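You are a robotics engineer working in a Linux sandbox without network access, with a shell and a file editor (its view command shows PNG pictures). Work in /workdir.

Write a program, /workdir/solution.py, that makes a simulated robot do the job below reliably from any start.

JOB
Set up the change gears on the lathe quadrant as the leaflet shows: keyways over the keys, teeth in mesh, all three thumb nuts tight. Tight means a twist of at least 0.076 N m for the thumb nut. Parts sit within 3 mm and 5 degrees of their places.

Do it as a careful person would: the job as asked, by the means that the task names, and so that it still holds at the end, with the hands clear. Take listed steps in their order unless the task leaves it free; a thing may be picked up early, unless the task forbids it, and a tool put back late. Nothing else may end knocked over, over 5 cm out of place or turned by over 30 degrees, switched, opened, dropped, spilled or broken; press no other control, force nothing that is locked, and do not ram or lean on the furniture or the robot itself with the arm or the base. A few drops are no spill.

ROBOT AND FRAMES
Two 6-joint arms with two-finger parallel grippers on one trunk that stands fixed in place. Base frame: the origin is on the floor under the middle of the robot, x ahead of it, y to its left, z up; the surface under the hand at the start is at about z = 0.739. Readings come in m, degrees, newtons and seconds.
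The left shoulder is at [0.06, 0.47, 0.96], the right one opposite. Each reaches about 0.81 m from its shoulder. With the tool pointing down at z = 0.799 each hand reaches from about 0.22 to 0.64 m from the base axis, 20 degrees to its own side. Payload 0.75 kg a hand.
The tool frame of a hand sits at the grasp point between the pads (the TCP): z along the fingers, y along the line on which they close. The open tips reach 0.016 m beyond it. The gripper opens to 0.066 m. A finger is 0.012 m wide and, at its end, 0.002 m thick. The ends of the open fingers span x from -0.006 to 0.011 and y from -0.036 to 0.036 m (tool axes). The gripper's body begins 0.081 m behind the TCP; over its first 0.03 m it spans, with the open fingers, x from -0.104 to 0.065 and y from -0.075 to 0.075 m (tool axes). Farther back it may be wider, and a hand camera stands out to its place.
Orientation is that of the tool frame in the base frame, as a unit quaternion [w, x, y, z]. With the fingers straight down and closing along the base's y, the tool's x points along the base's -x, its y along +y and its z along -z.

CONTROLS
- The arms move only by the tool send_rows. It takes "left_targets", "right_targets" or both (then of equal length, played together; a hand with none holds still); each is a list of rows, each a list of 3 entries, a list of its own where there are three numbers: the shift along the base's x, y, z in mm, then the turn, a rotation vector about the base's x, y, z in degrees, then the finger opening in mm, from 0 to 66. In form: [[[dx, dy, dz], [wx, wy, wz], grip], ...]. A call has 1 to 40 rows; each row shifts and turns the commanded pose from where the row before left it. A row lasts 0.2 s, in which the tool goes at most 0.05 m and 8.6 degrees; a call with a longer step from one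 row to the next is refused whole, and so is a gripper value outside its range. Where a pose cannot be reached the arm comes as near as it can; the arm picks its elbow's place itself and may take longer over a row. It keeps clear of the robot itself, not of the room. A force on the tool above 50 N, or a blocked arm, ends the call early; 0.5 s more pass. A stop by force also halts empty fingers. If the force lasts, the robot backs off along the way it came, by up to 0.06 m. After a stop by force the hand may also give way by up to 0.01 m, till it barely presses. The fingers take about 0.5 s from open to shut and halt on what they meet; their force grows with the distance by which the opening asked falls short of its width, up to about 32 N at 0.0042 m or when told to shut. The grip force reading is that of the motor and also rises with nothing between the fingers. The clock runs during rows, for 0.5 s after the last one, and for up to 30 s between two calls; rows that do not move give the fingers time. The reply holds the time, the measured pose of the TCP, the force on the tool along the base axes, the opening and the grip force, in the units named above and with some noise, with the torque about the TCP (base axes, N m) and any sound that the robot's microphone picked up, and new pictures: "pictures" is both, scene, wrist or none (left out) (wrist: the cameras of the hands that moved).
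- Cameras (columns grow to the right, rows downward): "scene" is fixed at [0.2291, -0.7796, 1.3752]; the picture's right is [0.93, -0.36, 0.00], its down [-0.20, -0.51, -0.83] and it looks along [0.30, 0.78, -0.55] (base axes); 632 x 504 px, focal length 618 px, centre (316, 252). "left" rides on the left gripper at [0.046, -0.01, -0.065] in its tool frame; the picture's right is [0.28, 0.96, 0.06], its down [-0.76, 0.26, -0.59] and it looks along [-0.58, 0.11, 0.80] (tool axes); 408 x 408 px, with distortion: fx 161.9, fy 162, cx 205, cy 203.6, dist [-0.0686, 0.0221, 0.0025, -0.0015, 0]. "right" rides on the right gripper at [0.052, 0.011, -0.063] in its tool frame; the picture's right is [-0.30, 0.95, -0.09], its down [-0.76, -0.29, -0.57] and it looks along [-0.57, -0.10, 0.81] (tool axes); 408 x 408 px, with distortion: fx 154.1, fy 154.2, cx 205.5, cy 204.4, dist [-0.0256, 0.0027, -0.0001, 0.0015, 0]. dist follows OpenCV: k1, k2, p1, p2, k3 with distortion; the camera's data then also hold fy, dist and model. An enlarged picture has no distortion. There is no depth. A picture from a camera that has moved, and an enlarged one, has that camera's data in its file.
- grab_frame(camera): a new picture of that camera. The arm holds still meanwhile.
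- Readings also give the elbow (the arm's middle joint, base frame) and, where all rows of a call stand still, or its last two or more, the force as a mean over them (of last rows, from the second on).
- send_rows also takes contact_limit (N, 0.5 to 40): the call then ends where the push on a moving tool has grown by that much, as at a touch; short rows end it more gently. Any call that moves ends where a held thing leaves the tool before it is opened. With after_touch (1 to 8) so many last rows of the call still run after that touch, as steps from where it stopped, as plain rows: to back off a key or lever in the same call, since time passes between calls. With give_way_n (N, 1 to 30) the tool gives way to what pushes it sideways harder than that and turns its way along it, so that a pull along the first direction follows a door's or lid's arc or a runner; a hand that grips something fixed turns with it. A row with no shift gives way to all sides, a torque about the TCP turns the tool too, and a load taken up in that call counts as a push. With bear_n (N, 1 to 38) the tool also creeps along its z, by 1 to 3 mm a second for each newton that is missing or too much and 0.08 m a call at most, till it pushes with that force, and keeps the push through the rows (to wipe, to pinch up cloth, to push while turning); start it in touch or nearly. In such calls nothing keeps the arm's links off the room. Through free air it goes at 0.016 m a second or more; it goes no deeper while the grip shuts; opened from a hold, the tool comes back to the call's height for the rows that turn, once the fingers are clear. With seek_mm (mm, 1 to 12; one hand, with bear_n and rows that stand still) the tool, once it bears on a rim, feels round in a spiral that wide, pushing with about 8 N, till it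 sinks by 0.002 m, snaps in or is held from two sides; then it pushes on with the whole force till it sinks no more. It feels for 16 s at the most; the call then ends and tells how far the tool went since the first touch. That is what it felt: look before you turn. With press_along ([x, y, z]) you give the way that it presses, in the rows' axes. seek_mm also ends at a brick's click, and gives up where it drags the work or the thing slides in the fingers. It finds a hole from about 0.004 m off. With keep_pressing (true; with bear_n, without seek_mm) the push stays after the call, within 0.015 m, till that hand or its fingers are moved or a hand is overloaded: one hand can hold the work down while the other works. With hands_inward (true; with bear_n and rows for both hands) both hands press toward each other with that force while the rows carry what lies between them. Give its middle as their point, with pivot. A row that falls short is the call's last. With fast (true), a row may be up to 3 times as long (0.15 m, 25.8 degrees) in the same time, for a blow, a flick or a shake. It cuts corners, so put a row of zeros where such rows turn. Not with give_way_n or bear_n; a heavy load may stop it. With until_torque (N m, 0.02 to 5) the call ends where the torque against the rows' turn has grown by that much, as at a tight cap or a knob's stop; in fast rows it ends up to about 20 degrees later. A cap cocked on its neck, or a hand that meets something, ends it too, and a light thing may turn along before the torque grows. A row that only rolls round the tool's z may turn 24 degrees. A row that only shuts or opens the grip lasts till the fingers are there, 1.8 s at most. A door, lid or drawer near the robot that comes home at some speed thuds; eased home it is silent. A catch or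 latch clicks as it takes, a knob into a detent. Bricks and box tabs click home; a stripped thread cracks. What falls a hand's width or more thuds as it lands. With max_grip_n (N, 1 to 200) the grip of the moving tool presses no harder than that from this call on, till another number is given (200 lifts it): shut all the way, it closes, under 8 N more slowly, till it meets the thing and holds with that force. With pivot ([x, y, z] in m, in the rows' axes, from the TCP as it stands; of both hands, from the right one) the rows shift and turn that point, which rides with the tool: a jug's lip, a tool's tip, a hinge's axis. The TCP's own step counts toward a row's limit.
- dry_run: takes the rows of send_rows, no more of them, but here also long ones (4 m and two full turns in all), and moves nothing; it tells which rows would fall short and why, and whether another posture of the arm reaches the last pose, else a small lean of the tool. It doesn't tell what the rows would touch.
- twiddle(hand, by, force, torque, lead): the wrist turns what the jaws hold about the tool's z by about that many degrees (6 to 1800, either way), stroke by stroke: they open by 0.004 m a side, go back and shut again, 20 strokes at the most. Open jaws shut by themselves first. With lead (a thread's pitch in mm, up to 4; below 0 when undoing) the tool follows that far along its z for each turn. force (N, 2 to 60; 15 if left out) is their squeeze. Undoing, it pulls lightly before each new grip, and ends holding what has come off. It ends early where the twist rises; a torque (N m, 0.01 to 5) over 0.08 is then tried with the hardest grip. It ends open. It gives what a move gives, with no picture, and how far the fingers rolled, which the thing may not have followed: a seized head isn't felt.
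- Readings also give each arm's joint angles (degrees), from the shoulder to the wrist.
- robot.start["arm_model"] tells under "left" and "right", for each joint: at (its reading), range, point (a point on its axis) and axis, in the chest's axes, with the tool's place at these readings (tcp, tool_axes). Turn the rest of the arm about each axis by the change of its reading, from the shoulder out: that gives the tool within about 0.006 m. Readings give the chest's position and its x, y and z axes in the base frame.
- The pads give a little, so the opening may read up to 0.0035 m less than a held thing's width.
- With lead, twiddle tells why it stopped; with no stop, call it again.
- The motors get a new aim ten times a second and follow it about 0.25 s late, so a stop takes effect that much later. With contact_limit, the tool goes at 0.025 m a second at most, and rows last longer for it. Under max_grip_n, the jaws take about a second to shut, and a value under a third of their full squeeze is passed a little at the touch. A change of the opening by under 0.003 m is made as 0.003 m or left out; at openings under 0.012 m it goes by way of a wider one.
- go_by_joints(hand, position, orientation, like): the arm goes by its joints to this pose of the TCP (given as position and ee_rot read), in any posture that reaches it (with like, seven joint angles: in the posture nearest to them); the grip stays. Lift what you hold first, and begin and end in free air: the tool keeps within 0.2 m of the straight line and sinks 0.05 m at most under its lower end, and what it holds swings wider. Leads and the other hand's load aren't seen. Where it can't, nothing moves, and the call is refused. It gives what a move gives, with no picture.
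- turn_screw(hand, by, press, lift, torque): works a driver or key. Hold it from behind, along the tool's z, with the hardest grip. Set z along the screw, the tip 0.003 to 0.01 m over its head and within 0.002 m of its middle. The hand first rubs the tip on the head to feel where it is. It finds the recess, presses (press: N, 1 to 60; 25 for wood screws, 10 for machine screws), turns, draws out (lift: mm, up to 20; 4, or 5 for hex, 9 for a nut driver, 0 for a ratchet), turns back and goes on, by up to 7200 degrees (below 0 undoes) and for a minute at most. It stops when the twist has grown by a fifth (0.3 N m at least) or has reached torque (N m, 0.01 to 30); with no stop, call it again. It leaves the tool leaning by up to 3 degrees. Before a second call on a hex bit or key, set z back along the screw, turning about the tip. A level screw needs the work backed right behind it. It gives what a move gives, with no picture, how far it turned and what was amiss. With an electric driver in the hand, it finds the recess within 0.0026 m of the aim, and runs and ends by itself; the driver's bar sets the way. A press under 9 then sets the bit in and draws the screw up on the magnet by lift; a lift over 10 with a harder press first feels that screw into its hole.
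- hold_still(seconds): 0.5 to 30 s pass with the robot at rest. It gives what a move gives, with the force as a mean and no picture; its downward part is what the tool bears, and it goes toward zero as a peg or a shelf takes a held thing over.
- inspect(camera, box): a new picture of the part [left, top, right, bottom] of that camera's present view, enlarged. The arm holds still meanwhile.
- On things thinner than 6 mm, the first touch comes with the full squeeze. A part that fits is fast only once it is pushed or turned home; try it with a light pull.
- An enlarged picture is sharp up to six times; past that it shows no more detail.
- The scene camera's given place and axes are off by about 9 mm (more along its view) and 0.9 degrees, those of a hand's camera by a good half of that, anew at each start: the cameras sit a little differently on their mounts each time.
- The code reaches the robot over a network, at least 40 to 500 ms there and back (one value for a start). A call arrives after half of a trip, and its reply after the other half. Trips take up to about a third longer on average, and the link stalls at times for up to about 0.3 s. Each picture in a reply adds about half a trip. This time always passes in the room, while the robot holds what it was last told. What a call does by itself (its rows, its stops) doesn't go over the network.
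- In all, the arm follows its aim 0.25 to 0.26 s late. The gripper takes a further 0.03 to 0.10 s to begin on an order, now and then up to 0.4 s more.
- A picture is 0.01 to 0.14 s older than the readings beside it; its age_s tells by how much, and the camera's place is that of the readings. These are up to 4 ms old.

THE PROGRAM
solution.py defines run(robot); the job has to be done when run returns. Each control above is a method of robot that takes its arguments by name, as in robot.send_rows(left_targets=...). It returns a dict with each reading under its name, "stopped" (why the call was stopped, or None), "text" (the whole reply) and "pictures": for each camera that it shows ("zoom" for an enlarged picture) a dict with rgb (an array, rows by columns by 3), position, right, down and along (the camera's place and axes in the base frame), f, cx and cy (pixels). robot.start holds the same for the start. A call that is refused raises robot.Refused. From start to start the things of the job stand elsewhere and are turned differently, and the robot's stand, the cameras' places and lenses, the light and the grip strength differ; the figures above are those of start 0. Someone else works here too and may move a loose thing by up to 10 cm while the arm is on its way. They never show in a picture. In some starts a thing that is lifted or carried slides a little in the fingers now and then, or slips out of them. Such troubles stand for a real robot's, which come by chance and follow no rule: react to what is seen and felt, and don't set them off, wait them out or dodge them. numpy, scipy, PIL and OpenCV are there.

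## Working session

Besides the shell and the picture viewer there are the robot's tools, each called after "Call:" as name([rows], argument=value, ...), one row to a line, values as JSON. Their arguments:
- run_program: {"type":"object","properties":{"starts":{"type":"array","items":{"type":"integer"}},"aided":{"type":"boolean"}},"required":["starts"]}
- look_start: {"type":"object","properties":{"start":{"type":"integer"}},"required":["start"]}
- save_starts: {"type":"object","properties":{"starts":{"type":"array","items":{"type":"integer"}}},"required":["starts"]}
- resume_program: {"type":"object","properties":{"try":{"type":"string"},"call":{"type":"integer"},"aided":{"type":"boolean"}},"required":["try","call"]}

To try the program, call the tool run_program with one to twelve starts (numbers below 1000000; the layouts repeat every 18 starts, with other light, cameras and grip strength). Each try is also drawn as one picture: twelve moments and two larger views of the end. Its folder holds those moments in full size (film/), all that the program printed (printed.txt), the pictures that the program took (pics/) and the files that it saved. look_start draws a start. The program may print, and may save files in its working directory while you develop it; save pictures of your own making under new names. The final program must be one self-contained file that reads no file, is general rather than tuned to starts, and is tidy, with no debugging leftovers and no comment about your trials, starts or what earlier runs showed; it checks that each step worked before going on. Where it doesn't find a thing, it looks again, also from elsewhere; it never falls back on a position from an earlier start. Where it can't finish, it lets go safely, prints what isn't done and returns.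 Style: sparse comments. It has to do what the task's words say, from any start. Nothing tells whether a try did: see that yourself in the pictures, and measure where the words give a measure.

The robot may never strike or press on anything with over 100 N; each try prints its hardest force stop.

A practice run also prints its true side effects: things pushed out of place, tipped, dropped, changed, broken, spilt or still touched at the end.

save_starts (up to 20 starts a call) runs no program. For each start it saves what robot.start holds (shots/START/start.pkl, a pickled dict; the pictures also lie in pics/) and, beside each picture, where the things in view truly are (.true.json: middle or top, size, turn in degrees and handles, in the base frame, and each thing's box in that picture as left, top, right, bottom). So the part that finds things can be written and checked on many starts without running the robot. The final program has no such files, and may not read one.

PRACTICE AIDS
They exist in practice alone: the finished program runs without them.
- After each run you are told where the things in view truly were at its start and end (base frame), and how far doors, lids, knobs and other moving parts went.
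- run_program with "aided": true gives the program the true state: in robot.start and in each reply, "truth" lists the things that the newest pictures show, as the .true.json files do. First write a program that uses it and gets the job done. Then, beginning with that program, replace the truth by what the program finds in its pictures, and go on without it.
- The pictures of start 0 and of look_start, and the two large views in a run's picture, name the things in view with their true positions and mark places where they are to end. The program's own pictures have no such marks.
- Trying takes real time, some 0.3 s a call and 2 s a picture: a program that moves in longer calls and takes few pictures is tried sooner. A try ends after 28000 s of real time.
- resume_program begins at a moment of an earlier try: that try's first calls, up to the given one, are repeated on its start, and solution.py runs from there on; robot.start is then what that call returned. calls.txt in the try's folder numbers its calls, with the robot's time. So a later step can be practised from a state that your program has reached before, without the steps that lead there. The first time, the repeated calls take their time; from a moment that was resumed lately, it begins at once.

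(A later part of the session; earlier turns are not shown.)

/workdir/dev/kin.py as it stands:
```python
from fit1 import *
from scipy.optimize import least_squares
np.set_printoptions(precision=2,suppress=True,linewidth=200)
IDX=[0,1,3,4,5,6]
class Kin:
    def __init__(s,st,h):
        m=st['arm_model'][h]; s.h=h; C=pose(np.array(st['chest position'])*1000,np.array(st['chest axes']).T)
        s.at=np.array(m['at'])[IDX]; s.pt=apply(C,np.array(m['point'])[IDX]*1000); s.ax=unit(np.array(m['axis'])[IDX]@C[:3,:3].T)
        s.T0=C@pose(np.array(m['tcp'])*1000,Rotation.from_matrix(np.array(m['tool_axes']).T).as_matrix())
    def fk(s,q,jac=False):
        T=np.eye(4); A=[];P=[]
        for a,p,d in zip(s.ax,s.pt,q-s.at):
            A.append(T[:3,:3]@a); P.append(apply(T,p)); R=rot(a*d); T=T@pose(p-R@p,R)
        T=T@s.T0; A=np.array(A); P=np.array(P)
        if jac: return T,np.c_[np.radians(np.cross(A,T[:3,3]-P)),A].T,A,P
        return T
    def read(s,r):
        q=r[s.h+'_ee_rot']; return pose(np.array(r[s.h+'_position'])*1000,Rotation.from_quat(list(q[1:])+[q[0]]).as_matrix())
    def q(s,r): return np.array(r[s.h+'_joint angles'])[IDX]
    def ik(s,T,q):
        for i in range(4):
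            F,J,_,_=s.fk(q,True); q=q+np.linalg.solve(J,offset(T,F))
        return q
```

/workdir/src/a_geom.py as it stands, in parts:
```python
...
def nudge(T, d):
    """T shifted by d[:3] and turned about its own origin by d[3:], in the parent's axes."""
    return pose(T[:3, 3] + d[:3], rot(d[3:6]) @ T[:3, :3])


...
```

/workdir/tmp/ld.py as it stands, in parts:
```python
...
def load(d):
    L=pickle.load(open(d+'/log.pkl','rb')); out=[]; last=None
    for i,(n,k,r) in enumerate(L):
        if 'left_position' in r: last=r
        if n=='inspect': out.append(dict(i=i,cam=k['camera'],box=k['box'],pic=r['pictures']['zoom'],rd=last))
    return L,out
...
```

View /workdir/tmp/a.png

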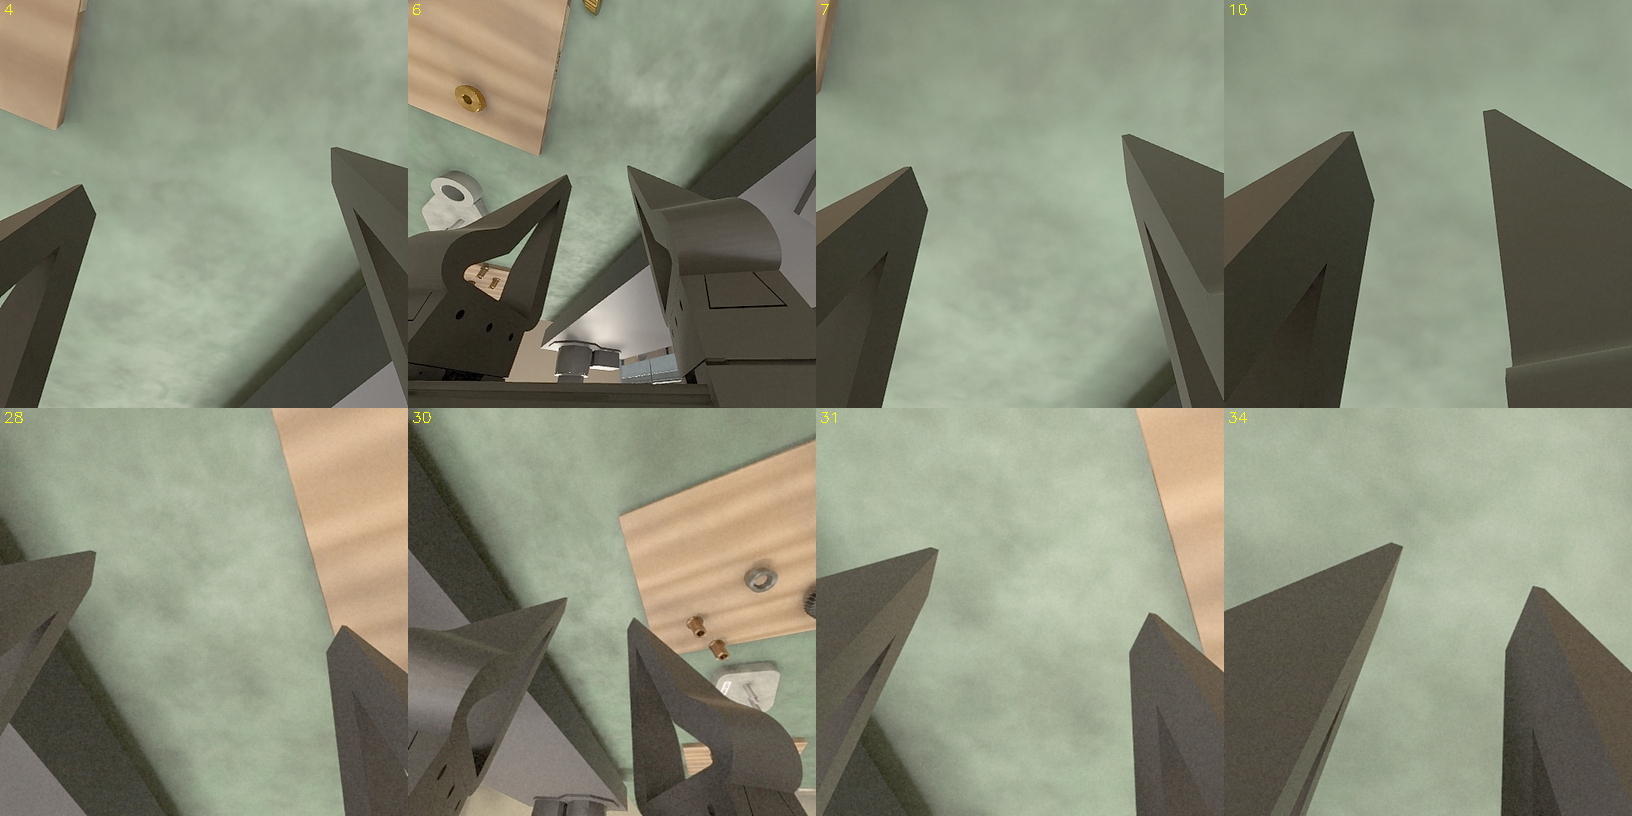

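```bash
cd /workdir/dev; cat > an3.py <<'EOF'
from kin import *
for d,h,a,b in [('005_start0','left',0,60),('008_start3','right',0,22)]:
    L=pickle.load(open(f'/workdir/runs/{d}/log.pkl','rb')); st=L[0][2]
    K=Kin(st,h); C=K.read(st); qp=K.q(st); cp=qp
    for i,(n,k,r) in enumerate(L):
        if h+'_targets' in k and n=='send_rows':
            for row in k[h+'_targets']: C=nudge(C,np.r_[row[0],row[1]])
            q=K.ik(K.read(r),K.q(r)); qc=K.ik(C,q)
            if a<=i<b and (d[2]=='8' or i<20 or i>46): print(i,'dc',qc-cp,'dq',q-qp,'e',qc-q)
            qp=q; cp=qc
EOF
python3 an3.py | tr -s ' '
```

```text
2 dc [ 2.37 28.75 -28.74 -0. -1.35 -36.35] dq [ 1.95 28.65 -28.12 0.63 -1.49 -36.31] e [ 0.42 0.1 -0.62 -0.63 0.14 -0.04]
4 dc [-0.13 0.41 -0.74 -0. 0.33 -0.13] dq [-0.01 0.35 -0.73 -0. 0.39 -0.12] e [ 0.3 0.15 -0.63 -0.63 0.09 -0.06]
5 dc [-0.13 0.41 -0.75 -0. 0.34 -0.13] dq [ 0.01 0.3 -0.52 -0. 0.23 -0.24] e [ 0.15 0.26 -0.85 -0.63 0.2 0.05]
6 dc [-0.13 0.42 -0.77 -0. 0.35 -0.13] dq [ 0. 0.39 -0.64 -0. 0.25 -0.1 ] e [ 0.02 0.29 -0.98 -0.63 0.3 0.02]
7 dc [-0.13 0.43 -0.78 -0. 0.36 -0.13] dq [-0.08 0.3 -0.68 -0. 0.38 -0.07] e [-0.03 0.42 -1.08 -0.63 0.27 -0.04]
8 dc [-0.13 0.43 -0.8 -0. 0.36 -0.13] dq [-0.14 0.49 -0.71 0.11 0.18 -0.26] e [-0.03 0.36 -1.17 -0.73 0.45 0.08]
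9 dc [-0.13 0.44 -0.81 -0. 0.37 -0.13] dq [-0.08 0.52 -1.04 -0. 0.53 -0.07] e [-0.08 0.29 -0.93 -0.73 0.29 0.03]
10 dc [ 0.13 -0.44 0.81 0. -0.37 0.13] dq [ 0.01 0.05 0. -0.04 -0.16 0.02] e [ 0.04 -0.21 -0.12 -0.69 0.08 0.14]
11 dc [ 0.13 -0.43 0.8 0. -0.36 0.13] dq [-0.01 0.01 0.48 0. -0.13 -0.01] e [ 0.18 -0.65 0.19 -0.7 -0.15 0.28]
12 dc [ 0.13 -0.43 0.78 0. -0.36 0.13] dq [ 0.02 -0.03 1.06 -0.03 -0.42 0.02] e [ 0.29 -1.05 -0.09 -0.67 -0.09 0.4 ]
13 dc [ 0.13 -0.42 0.77 0. -0.35 0.13] dq [-0.02 -0.13 0.66 0.04 -0.43 0.08] e [ 0.44 -1.34 0.02 -0.7 -0.01 0.45]
14 dc [ 0.13 -0.41 0.75 0. -0.34 0.13] dq [ 0.04 -0.51 0.97 0. -0.45 -0.07] e [ 0.53 -1.24 -0.2 -0.7 0.1 0.66]
15 dc [ 0.13 -0.41 0.74 0. -0.33 0.13] dq [ 0.13 -0.06 0. 0. 0.06 -0.01] e [ 0.53 -1.58 0.54 -0.71 -0.3 0.8 ]
16 dc [ 0.13 -0.4 0.73 0. -0.33 0.13] dq [ 0.1 -0.75 1.41 0. -0.65 0.09] e [ 0.56 -1.23 -0.14 -0.71 0.03 0.84]
17 dc [ 0.13 -0.39 0.71 0. -0.32 0.13] dq [ 0.11 -0.4 0.75 0. -0.35 0.1 ] e [ 0.59 -1.22 -0.18 -0.71 0.06 0.87]
18 dc [-0.17 -0.32 0.57 -0. -0.26 -0.17] dq [-0.01 -0.25 0.45 0. -0.2 -0.01] e [ 0.43 -1.29 -0.05 -0.71 0.01 0.72]
19 dc [-0.17 -0.31 0.57 -0. -0.25 -0.17] dq [ 0.01 -0.35 0.65 0. -0.29 0.01] e [ 0.25 -1.25 -0.13 -0.71 0.05 0.55]
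47 dc [0. 0. 0. 0. 0. 0.] dq [0. 0. 0. 0. 0. 0.] e [ 0.43 0.26 0.09 -0.55 -0.16 0.68]
48 dc [ 1.23 2.64 -1.16 -0. -11.47 -0.6 ] dq [ 1.1 2.71 -0.33 0.43 -11.43 -0.55] e [ 0.56 0.18 -0.74 -0.98 -0.2 0.63]
49 dc [-0.01 -0.02 0.03 0.05 -0.06 89.98] dq [ 0.75 0.05 0.21 -2.19 -0.41 91.3 ] e [-0.2 0.11 -0.92 1.27 0.15 -0.7 ]
50 dc [ 0.01 -0.02 0.03 -0.04 -0.06 75.02] dq [ 0.05 1.68 -3.54 -0.09 3.69 74.74] e [-0.25 -1.58 2.66 1.32 -3.6 -0.42]
51 dc [ 0.37 -0.74 6.05 0.01 -25.3 -0.01] dq [ 0.29 -0.15 5.93 -0.58 -25.31 1.06] e [-0.16 -2.18 2.77 1.91 -3.59 -1.49]
55 dc [ 0. 0. -0. -0. 0. 0.] dq [-0.05 0.06 0.02 0.49 0.06 -0.13] e [-0.12 -2.25 2.75 1.42 -3.64 -1.35]
56 dc [-0. -0. 0. 0. -0. -0.] dq [ 0.03 0.07 -0.2 -0.31 0.09 0.08] e [-0.15 -2.32 2.94 1.73 -3.73 -1.43]
1 dc [ -23.82 -15.03 40.76 -0.06 -27.14 -150.95] dq [ -23.61 -13.67 39.04 0.75 -24.43 -151.28] e [-0.21 -1.35 1.72 -0.81 -2.72 0.34]
2 dc [ 0. -0. -0. 0. 0. -0.] dq [-0.02 -0.01 0.01 -0. -0. -0.02] e [-0.19 -1.34 1.71 -0.8 -2.72 0.35]
5 dc [ 0. 0. 0. -0. -0. 0.] dq [-0.01 -0.03 0.04 -0.11 -0.07 -0.05] e [-0.19 -1.31 1.67 -0.7 -2.65 0.41]
8 dc [-0. -0. 0. 0. -0. -0.] dq [-0.12 0.04 -0.05 0.2 0.14 -0.37] e [-0.07 -1.35 1.72 -0.9 -2.79 0.78]
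11 dc [ 4.76 7.29 0.06 0.05 -7.3 99.94] dq [ 3.86 4.7 1.71 0.46 -9.41 99.22] e [ 0.83 1.24 0.07 -1.31 -0.68 1.51]
12 dc [-1.04 9.44 -4.07 -5.62 2.82 -3.94] dq [-0.59 9.18 -2.96 -5.66 2.69 -3.67] e [ 0.38 1.5 -1.03 -1.28 -0.56 1.24]
13 dc [-2.17 -6.9 0.16 16.49 -0.5 1.97] dq [-2.1 -5.32 -0.46 16.25 -0.58 1.55] e [ 0.31 -0.08 -0.41 -1.04 -0.48 1.65]
14 dc [ -3.65 0.74 -4.69 -13.39 10.49 -4.26] dq [ -3.8 0.1 -4.4 -13.01 10.53 -3.77] e [ 0.46 0.56 -0.7 -1.41 -0.52 1.16]
15 dc [ 9.78 2.62 10.19 -2.11 -14.57 10.04] dq [ 9.08 2.05 9.44 -1.93 -14.48 9.08] e [ 1.16 1.13 0.05 -1.6 -0.62 2.13]
16 dc [-10.28 -10.3 -4.71 14.39 9.3 -18.84] dq [ -9.63 -9.1 -4.09 14.05 9.53 -17.71] e [ 0.51 -0.07 -0.57 -1.25 -0.86 0.99]
17 dc [ 2.64 9.02 4.08 -4.95 -14.37 9.86] dq [ 2.32 7.84 3.87 -4.62 -14.93 9.09] e [ 0.83 1.11 -0.37 -1.58 -0.3 1.76]
18 dc [ 9.96 -4.65 -9.06 -6.01 17.3 13.86] dq [ 9.92 -3.61 -8.66 -6.15 17.25 14.4 ] e [ 0.87 0.07 -0.76 -1.45 -0.24 1.22]
19 dc [-10.21 -2.19 13.83 6.89 -20.51 -19.8 ] dq [ -9.76 -2.28 12.78 6.81 -19.7 -19.9 ] e [ 0.41 0.16 0.29 -1.37 -1.05 1.32]
20 dc [ 11.84 1.83 -10.32 -4.54 22.29 24.44] dq [11.55 1.16 -9.34 -5.15 21.24 25.04] e [ 0.7 0.83 -0.69 -0.75 0.01 0.72]
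21 dc [-11.34 -6.32 14.8 1.63 -21.85 -12.66] dq [-10.78 -6.07 13.66 2.27 -20.61 -12.88] e [ 0.14 0.59 0.45 -1.38 -1.24 0.94]
```

```bash
cd /workdir && ls && ls src dev tmp runs shots
```

```text
dev
pics
runs
shots
solution.py
src
start0
tmp
dev:
an1.py
an2.py
an3.py
base0.py
fit0.py
fit1.py
fitp.py
fitq.py
kin.py

runs:
002_start0
003_start0
005_start0
006_start0
007_start0
008_start0
008_start12
008_start3

shots:
0
1
10
11
12
13
14
15
16
17
18
19
2
20
21
22
23
24
25
26
27
28
29
3
30
31
32
33
34
35
39
4
48
5
6
7
8
9

src:
a_geom.py
b_vision.py

tmp:
a.png
b.png
d007.pkl
ld.py
leaf.png
leaf.py
mont.py
qposes.pkl
stats.py
stats2.py
```

```bash
cd /workdir && cat src/a_geom.py src/b_vision.py
```

```text
"""Sets up the change gears on the lathe quadrant. Lengths are in mm, angles in degrees."""
import itertools

import cv2
import numpy as np
from numpy.linalg import inv, norm
from scipy.spatial import ConvexHull
from scipy.spatial.transform import Rotation

X, Y, Z = np.eye(3)


# ---------------------------------------------------------------- geometry

def rot(v):
    return Rotation.from_rotvec(np.radians(v)).as_matrix()


def rotvec(R):
    return np.degrees(Rotation.from_matrix(R[:3, :3]).as_rotvec())


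def pose(p=(0, 0, 0), R=np.eye(3)):
    T = np.eye(4)
    T[:3, :3], T[:3, 3] = R[:3, :3], p
    return T


def spin(a):
    return pose(R=rot(a * Z))


def apply(T, P):
    return np.asarray(P) @ T[:3, :3].T + T[:3, 3]


def nudge(T, d):
    """T shifted by d[:3] and turned about its own origin by d[3:], in the parent's axes."""
    return pose(T[:3, 3] + d[:3], rot(d[3:6]) @ T[:3, :3])


def offset(T, base):
    return np.r_[T[:3, 3] - base[:3, 3], rotvec(T[:3, :3] @ base[:3, :3].T)]


def unit(v):
    return v / np.maximum(norm(v, axis=-1, keepdims=True), 1e-9)


def wrap(a, period=360.0):
    return (a + period / 2) % period - period / 2


def heading(v):
    return np.degrees(np.arctan2(v[1], v[0]))


def angle(a, b):
    return np.degrees(np.arctan2(norm(np.cross(a, b)), np.dot(a, b)))


def align(a, b):
    return rot(unit(np.cross(a, b)) * angle(a, b))
from a_geom import *
#---


# ---------------------------------------------------------------- fitting shapes to pictures

class View:
    """An undistorted picture. `T` is the camera's pose as told, `hidden` marks pixels to ignore."""

    def __init__(self, pic):
        self.rgb, self.f = pic["rgb"], pic["f"]
        self.c = np.array([pic["cx"], pic["cy"]]) - 0.5
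        self.size = np.array(self.rgb.shape[1::-1])
        axes = np.array([pic["right"], pic["down"], pic["along"]]).T
        self.T = pose(np.array(pic["position"]) * 1000, Rotation.from_matrix(axes).as_matrix())
        self.hidden = np.zeros(self.rgb.shape[:2], np.uint8)
        log = np.log(cv2.GaussianBlur(self.rgb.astype(np.float32), (0, 0), 0.8) + 20)
        self.tone = cv2.transform(log, np.float32([[.3, .55, .15], [1.2, -1.2, 0], [.4, .4, -.8]]))
        self.maps = {}

    def uv(self, P):
        return self.f * P[..., :2] / np.maximum(P[..., 2:], 1.0) + self.c

    def rays(self, uv):
        d = (np.asarray(uv, float) - self.c) / self.f
        return unit(np.concatenate([d, np.ones_like(d[..., :1])], -1))

    def shows(self, uv):
        i = np.clip(uv, 0, self.size - 1).round().astype(int)
        return ((uv > 2) & (uv < self.size - 3)).all(-1) & (self.hidden[i[..., 1], i[..., 0]] == 0)

    def sample(self, uv, image=None):
        grid = np.float32(uv).reshape(-1, uv.shape[-2], 2)
        out = cv2.remap(self.tone if image is None else image, grid, None, cv2.INTER_LINEAR,
                        borderMode=cv2.BORDER_REPLICATE)
        return out.reshape(uv.shape[:-1] + out.shape[2:])

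    def project(self, T, edges):
        P = apply(T, edges[:, :3])
        uv = self.uv(P)
        t = unit(self.uv(P + 0.01 * edges[:, 3:6] @ T[:3, :3].T) - uv)
        return P, uv, np.c_[-t[:, 1], t[:, 0]]

    def edge_maps(self, step):
        """Evidence for an edge in each of eight directions, on a grid of `step` pixels."""
        if step not in self.maps:
            tone = cv2.GaussianBlur(self.tone, (0, 0), 0.3 * step)
            gx, gy = cv2.Sobel(tone, -1, 1, 0) / 8, cv2.Sobel(tone, -1, 0, 1) / 8
            xx, xy, yy = (cv2.transform(g, np.ones((1, 3))) for g in (gx * gx, gx * gy, gy * gy))
            power, maps = xx + yy + 1e-9, []
            for a in np.arange(8) * np.pi / 8:
                c, s = float(np.cos(a)), float(np.sin(a))
                share = (c * c * xx + 2 * c * s * xy + s * s * yy) / power
                m = cv2.pow(share, 6) * power / (power + 0.015 ** 2)
                m = cv2.GaussianBlur(m, (0, 0), 0.5 * step) - 0.7 * cv2.blur(m, (8 * step + 9,) * 2)
                maps.append((m * (self.hidden == 0))[::step, ::step])
            self.maps[step] = np.array(maps)
        return self.maps[step]

    def nearest_edges(self, uv, normals, reach):
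        """Distance along each normal to the likeliest edge, and how clear that edge is."""
        k = np.arange(-reach - 1.5, reach + 1.6, 0.5)
        grid = uv[:, None] + normals[:, None] * k[:, None]
        along = 1.5 * np.c_[normals[:, 1], -normals[:, 0]][:, None]
        left, mid, right = (self.sample(grid + j * along) for j in (-1, 0, 1))
        profile = (left + mid + right) / 3
        slope = norm(profile[:, 2:] - profile[:, :-2], axis=2)
        askew = norm(right - left, axis=2)[:, 2:-2] / 3
        a, b, c = slope[:, :-2], slope[:, 1:-1], slope[:, 2:]
        peak = (b >= a) & (b > c)
        at = np.where(peak, k[2:-2] + 0.25 * (a - c) / np.minimum(a - 2 * b + c, -1e-9), 0)
        clear = peak * b * b / (b * b + 0.02 ** 2 + 6 * askew ** 2)
        best = np.arange(len(uv)), (clear * np.exp(-0.5 * (at / (0.6 * reach)) ** 2)).argmax(1)
        return at[best], clear[best] * self.shows(uv)

    def support(self, T, edges, blur=0.9):
        _, uv, normals = self.project(T, edges)
        d, w = self.nearest_edges(uv, normals, 2 * blur)
        return w * np.exp(-0.5 * (d / blur) ** 2), self.shows(uv)


def slide(view, T, edges, reach, step):
    """Scores of the shape's outline for every shift of up to `reach` grid cells."""
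    maps = view.edge_maps(step)
    _, uv, normals = view.project(T, edges)
    bins = np.round(np.arctan2(normals[:, 1], normals[:, 0]) * 8 / np.pi).astype(int) % 8
    n = 2 * reach + 1
    total = np.zeros((n, n), np.float32)
    for (x, y), k in zip((np.round(uv / step).astype(int) - reach).tolist(), bins.tolist()):
        x0, y0, x1, y1 = max(x, 0), max(y, 0), min(x + n, maps.shape[2]), min(y + n, maps.shape[1])
        if x0 < x1 and y0 < y1:
            total[y0 - y:y1 - y, x0 - x:x1 - x] += maps[k, y0:y1, x0:x1]
    return total / len(edges)


def shifted(view, T, pixels, depth):
    return pose(np.r_[pixels, 0] * depth / view.f) @ T


def refine(views, edges, T, guess, stiffness, reaches):
    for reach in reaches:
        rows = []
        for view in views:
            P, uv, normals = view.project(T, edges)
            d, w = view.nearest_edges(uv, normals, reach)
            G = np.c_[normals * view.f, -(normals * (uv - view.c)).sum(1)] / np.maximum(P[:, 2:], 1)
            rows.append(np.c_[G, np.radians(np.cross(P - T[:3, 3], G)), d, w])
        rows = np.vstack(rows)
        J, d, x, noise = rows[:, :6], rows[:, 6], np.zeros(6), max(0.4 * reach, 0.8)
        pull = stiffness @ offset(T, guess)
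        for _ in range(4):
            w = rows[:, 7] / (1 + ((d - J @ x) / noise) ** 2) ** 2 / (2 * noise) ** 2
            x = np.linalg.solve(J.T @ (J * w[:, None]) + stiffness, J.T @ (w * d) - pull)
        T = nudge(T, x)
    return T, J.T @ (J * w[:, None])


class Fit:
    """A shape's pose in the camera's frame, with the share of its outline in view and borne out."""

    def __init__(self, views, edges, T, info):
        hits, shown = (np.concatenate(x) for x in zip(*(v.support(T, edges) for v in views)))
        self.T, self.info, self.views = T, info, views
        self.seen, self.score = shown.mean(), hits.sum() / (shown.sum() + 10)
        self.merit = (hits - 0.15 * shown).mean()


def spread(T, shift, tilt, turn=0.01, depth=None):
    """Covariance of a pose: `tilt` and `turn` about the shape's own axes, `depth` along the view."""
    ray, axis = unit(T[:3, 3]), T[:3, 2]
    C = np.diag([shift ** 2] * 3 + [tilt ** 2] * 3).astype(float)
    C[:3, :3] += ((depth or shift) ** 2 - shift ** 2) * np.outer(ray, ray)
    C[3:, 3:] += (turn ** 2 - tilt ** 2) * np.outer(axis, axis)
    return C


def locate(views, shape, guess, cov, tries=30, keep=4):
    """Best pose of a shape near `guess`, in pictures taken from one place."""
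    view, edges, stiffness = views[0], shape(inv(guess)[:3, 3]), inv(cov)
    P = apply(guess, edges[:, :3])
    inside = ((view.uv(P) > -60) & (view.uv(P) < view.size + 60)).all(1) & (P[:, 2] > 15)
    if inside.sum() < 12:
        return Fit(views, edges, guess, np.zeros((6, 6)))
    depth, few = np.median(P[inside, 2]), edges[inside][::1 + inside.sum() // 220]
    pixels = min(2.5 * np.sqrt(min(cov[0, 0], cov[1, 1])) * view.f / depth + 6, 200)
    step, found = 2 if pixels < 50 else 3, []
    reach = int(pixels / step)
    draws = np.random.default_rng(1).standard_normal((tries, 6)) @ np.linalg.cholesky(cov).T
    ray = unit(guess[:3, 3])
    draws[:, :3], draws[0] = np.outer(draws[:, :3] @ ray, ray), 0
    k = np.arange(-reach, reach + 1) / reach
    fade = 1 - 0.1 * (k[:, None] ** 2 + k ** 2)
    for d in draws:
        T = nudge(guess, d)
        _, top, _, at = cv2.minMaxLoc(slide(view, T, few, reach, step) * fade)
        found.append((top, shifted(view, T, (np.array(at) - reach) * step, depth)))
    found.sort(key=lambda f: -f[0])
    fits = [Fit([view], few, *refine([view], few, T, guess, stiffness, (6, 4, 3, 2)))
            for T in [guess] + [f[1] for f in found[:keep]]]
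    T = max(fits, key=lambda f: f.merit - 0.002 * offset(f.T, guess) @ stiffness @ offset(f.T, guess)).T
    edges = shape(inv(T)[:3, 3])
    return Fit(views, edges, *refine(views, edges, T, guess, stiffness, (4, 2.5, 2, 2)))
```

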